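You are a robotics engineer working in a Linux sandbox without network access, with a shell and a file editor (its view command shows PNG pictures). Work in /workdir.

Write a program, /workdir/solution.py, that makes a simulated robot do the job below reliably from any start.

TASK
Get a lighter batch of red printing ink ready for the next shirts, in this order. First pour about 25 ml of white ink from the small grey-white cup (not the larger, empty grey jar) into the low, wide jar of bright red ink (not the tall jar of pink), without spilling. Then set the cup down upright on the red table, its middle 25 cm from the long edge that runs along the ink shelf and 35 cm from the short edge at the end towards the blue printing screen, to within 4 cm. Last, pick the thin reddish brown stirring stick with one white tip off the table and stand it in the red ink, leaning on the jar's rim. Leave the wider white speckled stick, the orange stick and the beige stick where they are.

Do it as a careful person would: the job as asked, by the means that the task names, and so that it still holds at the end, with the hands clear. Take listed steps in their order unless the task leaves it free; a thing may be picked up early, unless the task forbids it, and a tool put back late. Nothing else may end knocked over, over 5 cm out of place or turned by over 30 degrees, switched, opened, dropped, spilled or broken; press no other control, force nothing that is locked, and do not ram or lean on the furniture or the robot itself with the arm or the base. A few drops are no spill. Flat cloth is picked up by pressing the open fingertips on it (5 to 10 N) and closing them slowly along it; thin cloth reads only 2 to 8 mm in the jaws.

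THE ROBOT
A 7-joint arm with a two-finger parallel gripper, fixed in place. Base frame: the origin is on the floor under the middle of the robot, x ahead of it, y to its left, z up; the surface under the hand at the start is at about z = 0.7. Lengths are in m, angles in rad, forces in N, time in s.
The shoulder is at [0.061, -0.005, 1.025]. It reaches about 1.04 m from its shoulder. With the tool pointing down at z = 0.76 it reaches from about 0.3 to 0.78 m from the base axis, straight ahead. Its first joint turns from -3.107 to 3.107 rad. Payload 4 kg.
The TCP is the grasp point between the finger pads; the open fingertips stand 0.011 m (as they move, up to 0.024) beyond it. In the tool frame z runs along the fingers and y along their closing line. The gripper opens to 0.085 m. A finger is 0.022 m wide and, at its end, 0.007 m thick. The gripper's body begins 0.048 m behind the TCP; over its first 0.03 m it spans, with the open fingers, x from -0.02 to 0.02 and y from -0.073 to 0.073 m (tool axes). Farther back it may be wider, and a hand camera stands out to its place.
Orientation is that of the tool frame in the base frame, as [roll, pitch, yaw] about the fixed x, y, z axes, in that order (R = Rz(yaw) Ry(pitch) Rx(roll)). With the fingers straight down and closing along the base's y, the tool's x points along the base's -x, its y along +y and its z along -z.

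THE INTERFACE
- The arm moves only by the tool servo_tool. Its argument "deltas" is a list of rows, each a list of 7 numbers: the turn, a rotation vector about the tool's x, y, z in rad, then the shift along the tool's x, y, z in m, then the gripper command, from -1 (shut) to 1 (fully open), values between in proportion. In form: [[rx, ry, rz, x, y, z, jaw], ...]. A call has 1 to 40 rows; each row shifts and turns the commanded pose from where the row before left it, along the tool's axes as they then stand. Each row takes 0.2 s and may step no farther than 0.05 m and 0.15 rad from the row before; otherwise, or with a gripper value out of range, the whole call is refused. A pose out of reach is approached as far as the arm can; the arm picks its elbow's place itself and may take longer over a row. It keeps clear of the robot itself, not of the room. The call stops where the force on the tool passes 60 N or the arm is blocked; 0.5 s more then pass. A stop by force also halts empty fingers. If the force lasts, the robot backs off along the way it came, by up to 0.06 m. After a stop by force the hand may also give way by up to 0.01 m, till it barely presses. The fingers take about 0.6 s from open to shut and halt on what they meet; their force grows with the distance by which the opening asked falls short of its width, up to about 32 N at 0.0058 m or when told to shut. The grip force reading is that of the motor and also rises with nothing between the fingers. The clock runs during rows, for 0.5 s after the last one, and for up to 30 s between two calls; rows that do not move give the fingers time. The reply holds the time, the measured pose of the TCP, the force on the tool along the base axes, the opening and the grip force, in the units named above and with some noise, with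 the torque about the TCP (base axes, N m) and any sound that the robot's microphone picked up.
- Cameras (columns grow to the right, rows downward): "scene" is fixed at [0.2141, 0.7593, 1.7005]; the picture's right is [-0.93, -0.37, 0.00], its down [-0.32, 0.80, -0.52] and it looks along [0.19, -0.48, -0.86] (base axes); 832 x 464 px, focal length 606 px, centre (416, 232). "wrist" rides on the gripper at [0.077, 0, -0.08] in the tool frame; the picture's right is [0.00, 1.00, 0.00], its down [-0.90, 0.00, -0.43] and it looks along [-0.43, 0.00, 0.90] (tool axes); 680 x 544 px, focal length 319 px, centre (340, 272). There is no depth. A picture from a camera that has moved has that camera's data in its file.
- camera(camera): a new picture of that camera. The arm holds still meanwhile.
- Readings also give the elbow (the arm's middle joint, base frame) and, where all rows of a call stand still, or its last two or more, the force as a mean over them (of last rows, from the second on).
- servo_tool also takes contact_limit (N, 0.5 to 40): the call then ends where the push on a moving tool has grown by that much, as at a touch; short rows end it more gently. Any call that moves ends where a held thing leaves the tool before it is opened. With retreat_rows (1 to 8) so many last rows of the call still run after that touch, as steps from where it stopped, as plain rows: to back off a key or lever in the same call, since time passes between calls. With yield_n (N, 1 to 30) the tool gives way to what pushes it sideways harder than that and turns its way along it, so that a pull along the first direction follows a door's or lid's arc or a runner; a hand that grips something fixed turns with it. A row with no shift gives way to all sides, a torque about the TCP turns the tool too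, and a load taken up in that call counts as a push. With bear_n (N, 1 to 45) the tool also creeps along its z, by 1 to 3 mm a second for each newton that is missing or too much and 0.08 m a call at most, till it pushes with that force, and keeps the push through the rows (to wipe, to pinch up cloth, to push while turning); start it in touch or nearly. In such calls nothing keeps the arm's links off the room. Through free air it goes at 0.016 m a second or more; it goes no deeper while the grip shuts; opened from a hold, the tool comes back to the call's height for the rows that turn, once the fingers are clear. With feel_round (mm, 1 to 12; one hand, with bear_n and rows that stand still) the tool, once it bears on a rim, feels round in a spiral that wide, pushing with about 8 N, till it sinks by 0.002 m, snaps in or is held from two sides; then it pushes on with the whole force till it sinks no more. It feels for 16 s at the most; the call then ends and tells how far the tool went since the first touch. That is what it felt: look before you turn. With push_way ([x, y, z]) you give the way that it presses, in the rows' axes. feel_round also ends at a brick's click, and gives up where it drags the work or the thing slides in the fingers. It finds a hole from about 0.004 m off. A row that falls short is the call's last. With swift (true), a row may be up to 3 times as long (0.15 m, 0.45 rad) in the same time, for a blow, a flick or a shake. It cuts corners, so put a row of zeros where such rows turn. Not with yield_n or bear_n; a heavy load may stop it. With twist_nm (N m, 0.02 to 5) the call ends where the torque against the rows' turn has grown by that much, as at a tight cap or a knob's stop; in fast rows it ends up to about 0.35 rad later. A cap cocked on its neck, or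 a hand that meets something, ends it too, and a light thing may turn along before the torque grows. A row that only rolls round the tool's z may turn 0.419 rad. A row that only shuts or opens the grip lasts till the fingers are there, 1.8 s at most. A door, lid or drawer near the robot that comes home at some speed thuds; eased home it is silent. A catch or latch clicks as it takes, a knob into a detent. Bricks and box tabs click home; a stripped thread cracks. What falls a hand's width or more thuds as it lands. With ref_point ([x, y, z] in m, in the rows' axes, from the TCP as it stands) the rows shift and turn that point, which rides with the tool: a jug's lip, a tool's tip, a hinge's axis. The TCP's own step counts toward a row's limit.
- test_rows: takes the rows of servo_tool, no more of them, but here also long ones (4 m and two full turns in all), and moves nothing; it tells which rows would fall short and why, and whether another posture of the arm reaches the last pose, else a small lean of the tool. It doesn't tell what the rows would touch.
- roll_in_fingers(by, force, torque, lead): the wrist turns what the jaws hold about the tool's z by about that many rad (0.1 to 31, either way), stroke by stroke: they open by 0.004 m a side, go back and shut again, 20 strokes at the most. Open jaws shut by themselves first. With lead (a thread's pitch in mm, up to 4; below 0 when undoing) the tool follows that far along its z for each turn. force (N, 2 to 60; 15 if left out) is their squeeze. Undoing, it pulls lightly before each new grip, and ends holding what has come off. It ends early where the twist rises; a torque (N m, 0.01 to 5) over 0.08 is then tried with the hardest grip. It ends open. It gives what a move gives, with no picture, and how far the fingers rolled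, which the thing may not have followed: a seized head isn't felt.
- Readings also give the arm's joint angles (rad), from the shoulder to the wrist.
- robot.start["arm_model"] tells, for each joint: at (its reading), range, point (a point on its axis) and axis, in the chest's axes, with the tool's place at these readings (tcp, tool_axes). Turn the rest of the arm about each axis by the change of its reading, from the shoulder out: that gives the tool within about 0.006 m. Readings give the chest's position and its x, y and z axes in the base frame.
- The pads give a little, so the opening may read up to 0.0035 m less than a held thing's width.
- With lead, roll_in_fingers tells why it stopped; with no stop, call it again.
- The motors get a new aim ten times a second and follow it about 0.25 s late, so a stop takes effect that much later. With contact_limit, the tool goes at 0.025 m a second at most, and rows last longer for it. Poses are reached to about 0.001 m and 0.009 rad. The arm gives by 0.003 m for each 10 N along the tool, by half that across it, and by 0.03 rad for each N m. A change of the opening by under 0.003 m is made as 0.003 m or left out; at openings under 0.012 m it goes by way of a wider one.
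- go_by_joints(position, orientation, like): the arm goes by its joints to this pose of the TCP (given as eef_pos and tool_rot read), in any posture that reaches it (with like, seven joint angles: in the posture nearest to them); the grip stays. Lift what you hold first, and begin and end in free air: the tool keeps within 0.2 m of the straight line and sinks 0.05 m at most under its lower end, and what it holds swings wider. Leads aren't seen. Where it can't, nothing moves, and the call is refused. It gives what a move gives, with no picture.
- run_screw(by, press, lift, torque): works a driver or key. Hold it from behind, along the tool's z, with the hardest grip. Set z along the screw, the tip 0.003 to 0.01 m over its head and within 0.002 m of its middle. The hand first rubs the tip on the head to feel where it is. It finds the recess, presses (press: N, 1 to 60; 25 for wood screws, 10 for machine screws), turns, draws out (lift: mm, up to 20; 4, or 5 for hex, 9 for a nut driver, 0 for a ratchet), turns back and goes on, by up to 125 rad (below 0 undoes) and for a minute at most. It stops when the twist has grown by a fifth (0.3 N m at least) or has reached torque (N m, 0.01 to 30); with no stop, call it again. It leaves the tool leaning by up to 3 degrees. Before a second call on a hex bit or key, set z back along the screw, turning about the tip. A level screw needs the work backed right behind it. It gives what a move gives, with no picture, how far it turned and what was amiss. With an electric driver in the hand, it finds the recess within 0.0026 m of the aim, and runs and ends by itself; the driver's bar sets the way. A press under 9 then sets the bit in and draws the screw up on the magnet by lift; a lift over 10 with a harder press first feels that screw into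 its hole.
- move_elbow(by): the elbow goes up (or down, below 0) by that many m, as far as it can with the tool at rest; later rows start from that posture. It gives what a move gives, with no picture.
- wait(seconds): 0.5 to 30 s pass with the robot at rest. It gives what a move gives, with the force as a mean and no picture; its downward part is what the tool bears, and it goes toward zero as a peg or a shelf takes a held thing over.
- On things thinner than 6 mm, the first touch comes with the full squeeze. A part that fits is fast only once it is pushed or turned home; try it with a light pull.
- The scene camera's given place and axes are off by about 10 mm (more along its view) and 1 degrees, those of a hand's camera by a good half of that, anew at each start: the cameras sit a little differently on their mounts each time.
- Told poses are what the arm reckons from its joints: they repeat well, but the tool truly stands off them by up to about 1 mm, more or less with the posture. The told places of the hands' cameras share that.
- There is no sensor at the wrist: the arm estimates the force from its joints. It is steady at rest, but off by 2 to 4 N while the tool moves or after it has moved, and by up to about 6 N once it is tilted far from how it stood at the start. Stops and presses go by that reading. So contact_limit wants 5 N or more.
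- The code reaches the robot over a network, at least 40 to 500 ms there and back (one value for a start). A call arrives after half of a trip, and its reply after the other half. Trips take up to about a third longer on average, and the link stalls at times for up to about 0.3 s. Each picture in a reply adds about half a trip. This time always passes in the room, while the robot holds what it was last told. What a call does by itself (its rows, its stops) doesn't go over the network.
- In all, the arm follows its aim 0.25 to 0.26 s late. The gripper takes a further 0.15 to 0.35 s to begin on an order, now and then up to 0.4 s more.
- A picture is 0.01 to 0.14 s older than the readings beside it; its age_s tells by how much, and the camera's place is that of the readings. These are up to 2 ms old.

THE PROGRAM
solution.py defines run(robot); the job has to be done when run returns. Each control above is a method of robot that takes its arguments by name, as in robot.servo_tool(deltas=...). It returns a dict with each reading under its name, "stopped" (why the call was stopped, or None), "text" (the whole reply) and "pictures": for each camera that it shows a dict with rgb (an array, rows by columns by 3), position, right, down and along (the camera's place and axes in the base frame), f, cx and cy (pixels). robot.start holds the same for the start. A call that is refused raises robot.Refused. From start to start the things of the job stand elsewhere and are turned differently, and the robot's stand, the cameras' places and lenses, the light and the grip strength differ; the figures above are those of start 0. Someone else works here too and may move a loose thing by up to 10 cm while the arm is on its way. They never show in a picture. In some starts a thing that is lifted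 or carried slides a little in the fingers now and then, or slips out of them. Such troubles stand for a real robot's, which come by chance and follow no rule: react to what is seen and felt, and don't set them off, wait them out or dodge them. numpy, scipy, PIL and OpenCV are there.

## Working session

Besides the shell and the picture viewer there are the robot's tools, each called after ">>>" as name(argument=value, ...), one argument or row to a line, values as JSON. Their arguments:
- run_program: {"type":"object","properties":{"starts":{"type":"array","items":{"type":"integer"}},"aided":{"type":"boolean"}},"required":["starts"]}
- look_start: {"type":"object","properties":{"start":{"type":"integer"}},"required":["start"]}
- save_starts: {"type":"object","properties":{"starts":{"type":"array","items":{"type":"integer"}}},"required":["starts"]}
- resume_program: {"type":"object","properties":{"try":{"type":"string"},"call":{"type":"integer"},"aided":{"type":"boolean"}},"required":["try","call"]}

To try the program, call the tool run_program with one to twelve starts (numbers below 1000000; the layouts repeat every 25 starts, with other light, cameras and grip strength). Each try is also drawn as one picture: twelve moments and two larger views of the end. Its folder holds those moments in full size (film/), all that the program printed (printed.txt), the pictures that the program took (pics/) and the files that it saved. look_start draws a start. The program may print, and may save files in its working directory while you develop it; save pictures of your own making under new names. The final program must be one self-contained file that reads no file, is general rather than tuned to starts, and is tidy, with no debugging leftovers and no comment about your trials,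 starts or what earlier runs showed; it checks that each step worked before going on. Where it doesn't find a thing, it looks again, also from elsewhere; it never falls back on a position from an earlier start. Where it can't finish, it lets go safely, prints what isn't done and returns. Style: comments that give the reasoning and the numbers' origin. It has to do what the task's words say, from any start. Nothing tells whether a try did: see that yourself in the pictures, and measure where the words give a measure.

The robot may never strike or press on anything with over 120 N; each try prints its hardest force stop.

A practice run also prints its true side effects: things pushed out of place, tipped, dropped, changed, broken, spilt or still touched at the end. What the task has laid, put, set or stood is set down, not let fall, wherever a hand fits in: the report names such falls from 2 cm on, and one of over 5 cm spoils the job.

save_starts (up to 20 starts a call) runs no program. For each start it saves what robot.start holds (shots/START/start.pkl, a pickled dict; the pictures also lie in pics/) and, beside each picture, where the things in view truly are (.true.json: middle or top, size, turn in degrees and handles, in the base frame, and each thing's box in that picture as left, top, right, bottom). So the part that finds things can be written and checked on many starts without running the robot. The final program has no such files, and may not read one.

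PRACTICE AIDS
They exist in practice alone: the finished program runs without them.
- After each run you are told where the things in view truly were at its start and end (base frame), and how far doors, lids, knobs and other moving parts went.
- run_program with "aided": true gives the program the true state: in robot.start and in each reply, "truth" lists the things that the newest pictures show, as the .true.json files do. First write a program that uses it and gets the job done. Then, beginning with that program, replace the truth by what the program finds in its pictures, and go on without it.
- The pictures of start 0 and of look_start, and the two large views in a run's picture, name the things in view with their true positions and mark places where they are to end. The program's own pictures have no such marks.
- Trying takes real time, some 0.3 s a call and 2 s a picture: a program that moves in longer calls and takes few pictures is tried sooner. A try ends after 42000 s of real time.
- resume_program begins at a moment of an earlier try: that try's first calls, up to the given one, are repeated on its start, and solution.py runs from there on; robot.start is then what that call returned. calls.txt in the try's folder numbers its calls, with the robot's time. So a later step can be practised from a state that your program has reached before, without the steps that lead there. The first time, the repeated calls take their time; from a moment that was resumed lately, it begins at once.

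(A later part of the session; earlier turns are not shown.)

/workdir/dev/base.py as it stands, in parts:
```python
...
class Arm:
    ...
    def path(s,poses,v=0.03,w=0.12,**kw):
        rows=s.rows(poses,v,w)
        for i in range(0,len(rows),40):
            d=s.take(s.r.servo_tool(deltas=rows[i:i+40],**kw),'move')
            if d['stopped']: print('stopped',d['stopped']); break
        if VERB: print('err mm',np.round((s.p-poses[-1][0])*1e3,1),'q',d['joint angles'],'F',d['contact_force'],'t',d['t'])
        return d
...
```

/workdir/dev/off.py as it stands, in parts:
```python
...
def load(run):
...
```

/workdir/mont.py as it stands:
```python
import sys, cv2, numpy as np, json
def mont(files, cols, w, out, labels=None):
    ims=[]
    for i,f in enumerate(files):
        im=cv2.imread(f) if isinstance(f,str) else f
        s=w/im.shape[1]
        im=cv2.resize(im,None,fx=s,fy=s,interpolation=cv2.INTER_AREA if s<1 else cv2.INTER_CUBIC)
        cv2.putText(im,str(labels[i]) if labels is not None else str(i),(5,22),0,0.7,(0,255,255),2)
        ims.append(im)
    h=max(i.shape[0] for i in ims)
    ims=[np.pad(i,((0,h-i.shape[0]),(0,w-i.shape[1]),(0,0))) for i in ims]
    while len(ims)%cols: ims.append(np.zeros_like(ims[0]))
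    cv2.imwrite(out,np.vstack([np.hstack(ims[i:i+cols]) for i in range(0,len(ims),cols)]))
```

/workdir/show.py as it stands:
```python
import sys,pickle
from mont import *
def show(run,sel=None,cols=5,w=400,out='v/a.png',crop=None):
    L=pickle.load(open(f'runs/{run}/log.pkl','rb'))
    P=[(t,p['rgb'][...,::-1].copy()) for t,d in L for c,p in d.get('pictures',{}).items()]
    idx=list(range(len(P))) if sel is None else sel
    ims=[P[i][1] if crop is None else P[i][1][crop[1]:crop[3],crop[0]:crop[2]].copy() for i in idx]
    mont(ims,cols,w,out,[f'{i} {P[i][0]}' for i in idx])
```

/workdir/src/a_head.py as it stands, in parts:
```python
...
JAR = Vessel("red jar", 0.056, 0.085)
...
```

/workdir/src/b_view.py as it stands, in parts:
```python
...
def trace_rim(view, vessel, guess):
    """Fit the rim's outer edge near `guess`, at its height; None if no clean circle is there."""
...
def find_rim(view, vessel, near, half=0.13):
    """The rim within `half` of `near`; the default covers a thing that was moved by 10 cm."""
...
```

```bash
cd /workdir && python - <<'EOF'
import pickle,numpy as np
L=pickle.load(open('runs/004_start0/log.pkl','rb'))
from scipy.spatial.transform import Rotation as R
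i=0;last=None
for t,d in L:
    if 'eef_pos' in d: last=d
    for c,p in d.get('pictures',{}).items():
        print(i,t,c,round(np.degrees(last['tool_rot'][1])),end=' | '); i+=1
print()
for t in L[0][1]['truth']:
    if 'cup' in t['name'] or 'red ink' in t['name']: print(t)
EOF
cut -c1-220 runs/008_start1/printed.txt
```

```text
0 start scene 0 | 1 start wrist 0 | 2 cam  wrist -35 | 3 cam  wrist -35 | 4 cam  wrist -35 | 5 cam held wrist -35 | 6 cam lifted wrist -35 | 7 cam before wrist -35 | 8 cam 0 wrist -35 | 9 cam 30 a wrist -5 | 10 cam 45 a wrist 10 | 11 cam 50 a wrist 15 | 12 cam 53 a wrist 18 | 13 cam 53 b wrist 18 | 14 cam 55 a wrist 20 | 15 cam 55 b wrist 20 | 16 cam 57 a wrist 22 | 17 cam 57 b wrist 22 | 18 cam 59 a wrist 24 | 19 cam 59 b wrist 24 | 20 cam  scene 24 | 21 cam 59 c wrist 24 | 22 cam back a wrist -35 | 23 cam back b wrist -35 | 24 cam  wrist -35 | 25 cam  wrist -35 | 26 cam  wrist -35 | 27 cam  wrist -25 | 
{'name': 'white mixing cup', 'centre': [0.32, 0.492, 0.747], 'size': [0.08, 0.08, 0.094], 'yaw': 142.0, 'tilt': 0, 'foot_top_z': [0.7, 0.794]}
{'name': 'red ink jar', 'centre': [0.452, 0.381, 0.743], 'size': [0.112, 0.112, 0.085], 'yaw': 81.0, 'tilt': 0, 'foot_top_z': [0.7, 0.785]}
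[21.8] search (0.3s): ('cup', True, [-3.9, 5.3, 0.0])
[21.8] search (0.4s): ('red jar', True, [-6.0, 6.4, 0.0])
[27.2] see (0.0s): ('red jar', 8.2, [1.7, 3.7, 0.0])
[30.3] see (0.0s): ('red jar', 5.6, [-3.7, 5.1, 0.0])
[33.4] see (0.0s): ('red jar', 5.6, [-6.8, 0.5, 0.0])
[38.6] see (0.0s): ('cup', 4.6, [0.7, 4.7, 0.0])
[41.8] see (0.0s): ('cup', 5.3, [-4.6, 4.7, 0.0])
[45.0] see (0.0s): ('cup', 5.7, [-6.7, -0.6, 0.0])
[45.0] calibrate (0.5s): ('mount', [3.7, 1.1, 9.9], [-0.16, 0.21, 0.01], [-1.6, 0.2, -1.2], [-1.8, -0.2, -1.9])
[45.0] find_spot (0.4s): ('uv', [118.3, 134.9], 'half', [590.5, 307.5])
[45.0] map_room (0.2s): 11
[49.7] see (0.0s): ('cup', 0.3, [-1.3, 0.2, -1.2])
[49.7] choose (0.0s): ('take the cup', [np.float64(107.0)], 'az', 54, 'room', 18.6, 'stretch', 0.0)
[53.5] see (0.0s): ('cup', 0.8, [-1.2, 1.0, -1.2])
[59.2] see (0.0s): ('cup', 0.6, [-1.1, 1.6, -1.2])
[64.4] check_cup (0.8s): ('hold', [-0.3, -1.8, -16.8], 'ink', [1.2, -0.5, -56.1], 'w', 0.08, 20.4, ([-2.0, 0.5, -1.3], 0))
[66.5] check_cup (0.8s): ('hold', [-0.5, -1.5, -17.0], 'ink', [1.3, -0.5, -55.9], 'w', 0.08, 20.2, ([-1.2, 0.8, -1.7], 0))
[69.8] stop in reach_jar/take_cup/close_on_cup/carry: stopped in row 9: the held thing left the tool; the commanded pose is now the measured one [0.3408, 0.5162, 0.8756]
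[80.4] see (0.0s): ('cup', 6.6, [-1.9, 0.2, 0.0])
[80.4] choose (0.0s): ('take the cup', [np.float64(117.0)], 'az', 54, 'room', 18.8, 'stretch', 0.0)
[84.9] see (0.0s): ('cup', 0.4, [-1.8, 0.6, 0.0])
[90.3] see (0.0s): ('cup', 0.2, [-1.6, 0.5, 0.0])
[95.7] check_cup (0.8s): ('hold', [-1.0, -1.8, -15.5], 'ink', [1.4, -0.7, -56.4], 'w', 0.0796, 16.1, ([-1.7, 0.4, -0.8], 0))
[97.9] check_cup (0.8s): ('hold', [-1.2, -1.3, -15.1], 'ink', [1.5, -0.7, -56.1], 'w', 0.0796, 16.7, ([-1.8, 0.4, -0.6], 0))
[102.3] check_cup (0.8s): ('hold', [-1.0, -1.7, -15.3], 'ink', [1.3, -0.5, -56.2], 'w', 0.0796, 16.7, ([-2.2, 0.6, -0.7], 0))
[102.3] choose (0.0s): ('pour', [np.float64(93.0), np.float64(20.0)], 'az', 38, 'room', 18.2, 'stretch', 0.0)
[107.8] check_cup (0.8s): ('hold', [-1.0, -1.5, -14.8], 'ink', [0.2, 0.3, -56.0], 'w', 0.0796, 16.5, ([-1.2, 1.3, -1.6], 0))
[107.8] see (0.0s): ('red jar', 1.5, [-1.2, 1.1, -1.9])
[107.8] choose (0.1s): ('set the cup down', [[-10.0, -17.3, 0.0], np.float64(-0.0)], 'az', 30, 'room', 0.5, 'stretch', 0.0)
[118.0] check_cup (0.8s): ('hold', [0.3, 0.5, -14.7], 'ink', [0.3, -0.9, -53.0], 'w', 0.0796, 17.1, ([0.3, 0.5, -1.6], 0))
[121.8] check_cup (0.9s): ('hold', [0.3, -0.2, -15.0], 'ink', [0.3, -0.7, -53.0], 'w', 0.0796, 16.5, ([-0.5, 0.5, -1.7], 0))
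[126.1] stop in _run_code/set_cup_down/lower_cup/feel: stopped in row 12: the force on the tool changed by as much as was asked; the commanded po [0.5727, 0.3268, 0.7789]
[136.4] see (0.0s): ('cup', 2.5, [-1.0, 0.6, 0.0])
[138.9] see (0.0s): ('red jar', 0.9, [-1.2, 0.3, -1.9])
[138.9] search_stick (1.2s): ([-2.9, 1.1, -2.0], np.float64(45.3), -45.0)
[143.7] see_stick (0.0s): ([-1.8, -1.1, -2.0], np.float64(45.1), -45.0)
[153.7] stop in stand_stick/take_stick/pinch_stick/feel: stopped in row 9: the force on the tool changed by as much as was asked; the commanded pos [0.4376, 0.069, 0.7237]
[163.4] pinch_stick (0.0s): (False, 0.0852, [-160.0, -0.0, 28.0])
[165.3] see_stick (0.0s): ([-1.2, -0.7, -2.0], np.float64(43.8), -46.0)
[167.2] see_stick (0.0s): ([-1.4, -1.5, -2.0], np.float64(43.6), -46.0)
[176.9] stop in stand_stick/take_stick/pinch_stick/feel: stopped in row 8: the force on the tool changed by as much as was asked; the commanded pos [0.4643, 0.0205, 0.7238]
[182.1] stop in stand_stick/take_stick/pinch_stick/carry: stopped in row 3: the held thing left the tool; the commanded pose is now the measured one [0.4643, 0.0207, 0.7483]
Stopped: the arm was stopped while it carried something. Not done: standing the stick in the ink.
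end at 183.8 calls 100
```

```bash
cd /workdir && python -c "
from show import *
show('004_start0',[7,9,10,11,18,23],3,560)
" && python - <<'EOF'
import sys; sys.path.insert(0,'/workdir/dev')
from off import *
V,S,m=load('004_start0')
for v in V[5:19]:
    r=find_rim(v,JAR,np.array([.452,.381,.785])); r2=trace_rim(v,JAR,np.array([.452,.381,.785]))
    print(v.tag, r and np.round((r.middle-[.452,.381,0])*1e3,1)[:2], r2 and (np.round((r2.middle-[.452,.381,0])*1e3,1)[:2],len(r2.pixels)))
EOF
```

```text
cam lifted None None
cam before [ 8.6 -2.1] (array([ 8.6, -2.1]), 80)
cam 0 None None
cam 30 a [ 7.1 -0.8] (array([ 7.2, -0.9]), 101)
cam 45 a [ 6.8 -1. ] (array([ 6.8, -1. ]), 73)
cam 50 a [ 6.9 -1.2] (array([ 6.9, -1.2]), 73)
cam 53 a [ 6.9 -1.1] (array([ 6.9, -1.2]), 73)
cam 53 b [ 7.  -1.2] (array([ 7. , -1.1]), 71)
cam 55 a [ 6.9 -1.3] (array([ 6.9, -1.3]), 72)
cam 55 b [ 6.9 -1.3] (array([ 6.9, -1.3]), 70)
cam 57 a [ 6.9 -1.3] (array([ 6.9, -1.4]), 72)
cam 57 b [ 6.8 -1.2] (array([ 6.8, -1.2]), 69)
cam 59 a [ 7.  -1.5] (array([ 7. , -1.4]), 71)
cam 59 b [ 7.  -1.5] (array([ 7. , -1.5]), 69)
```

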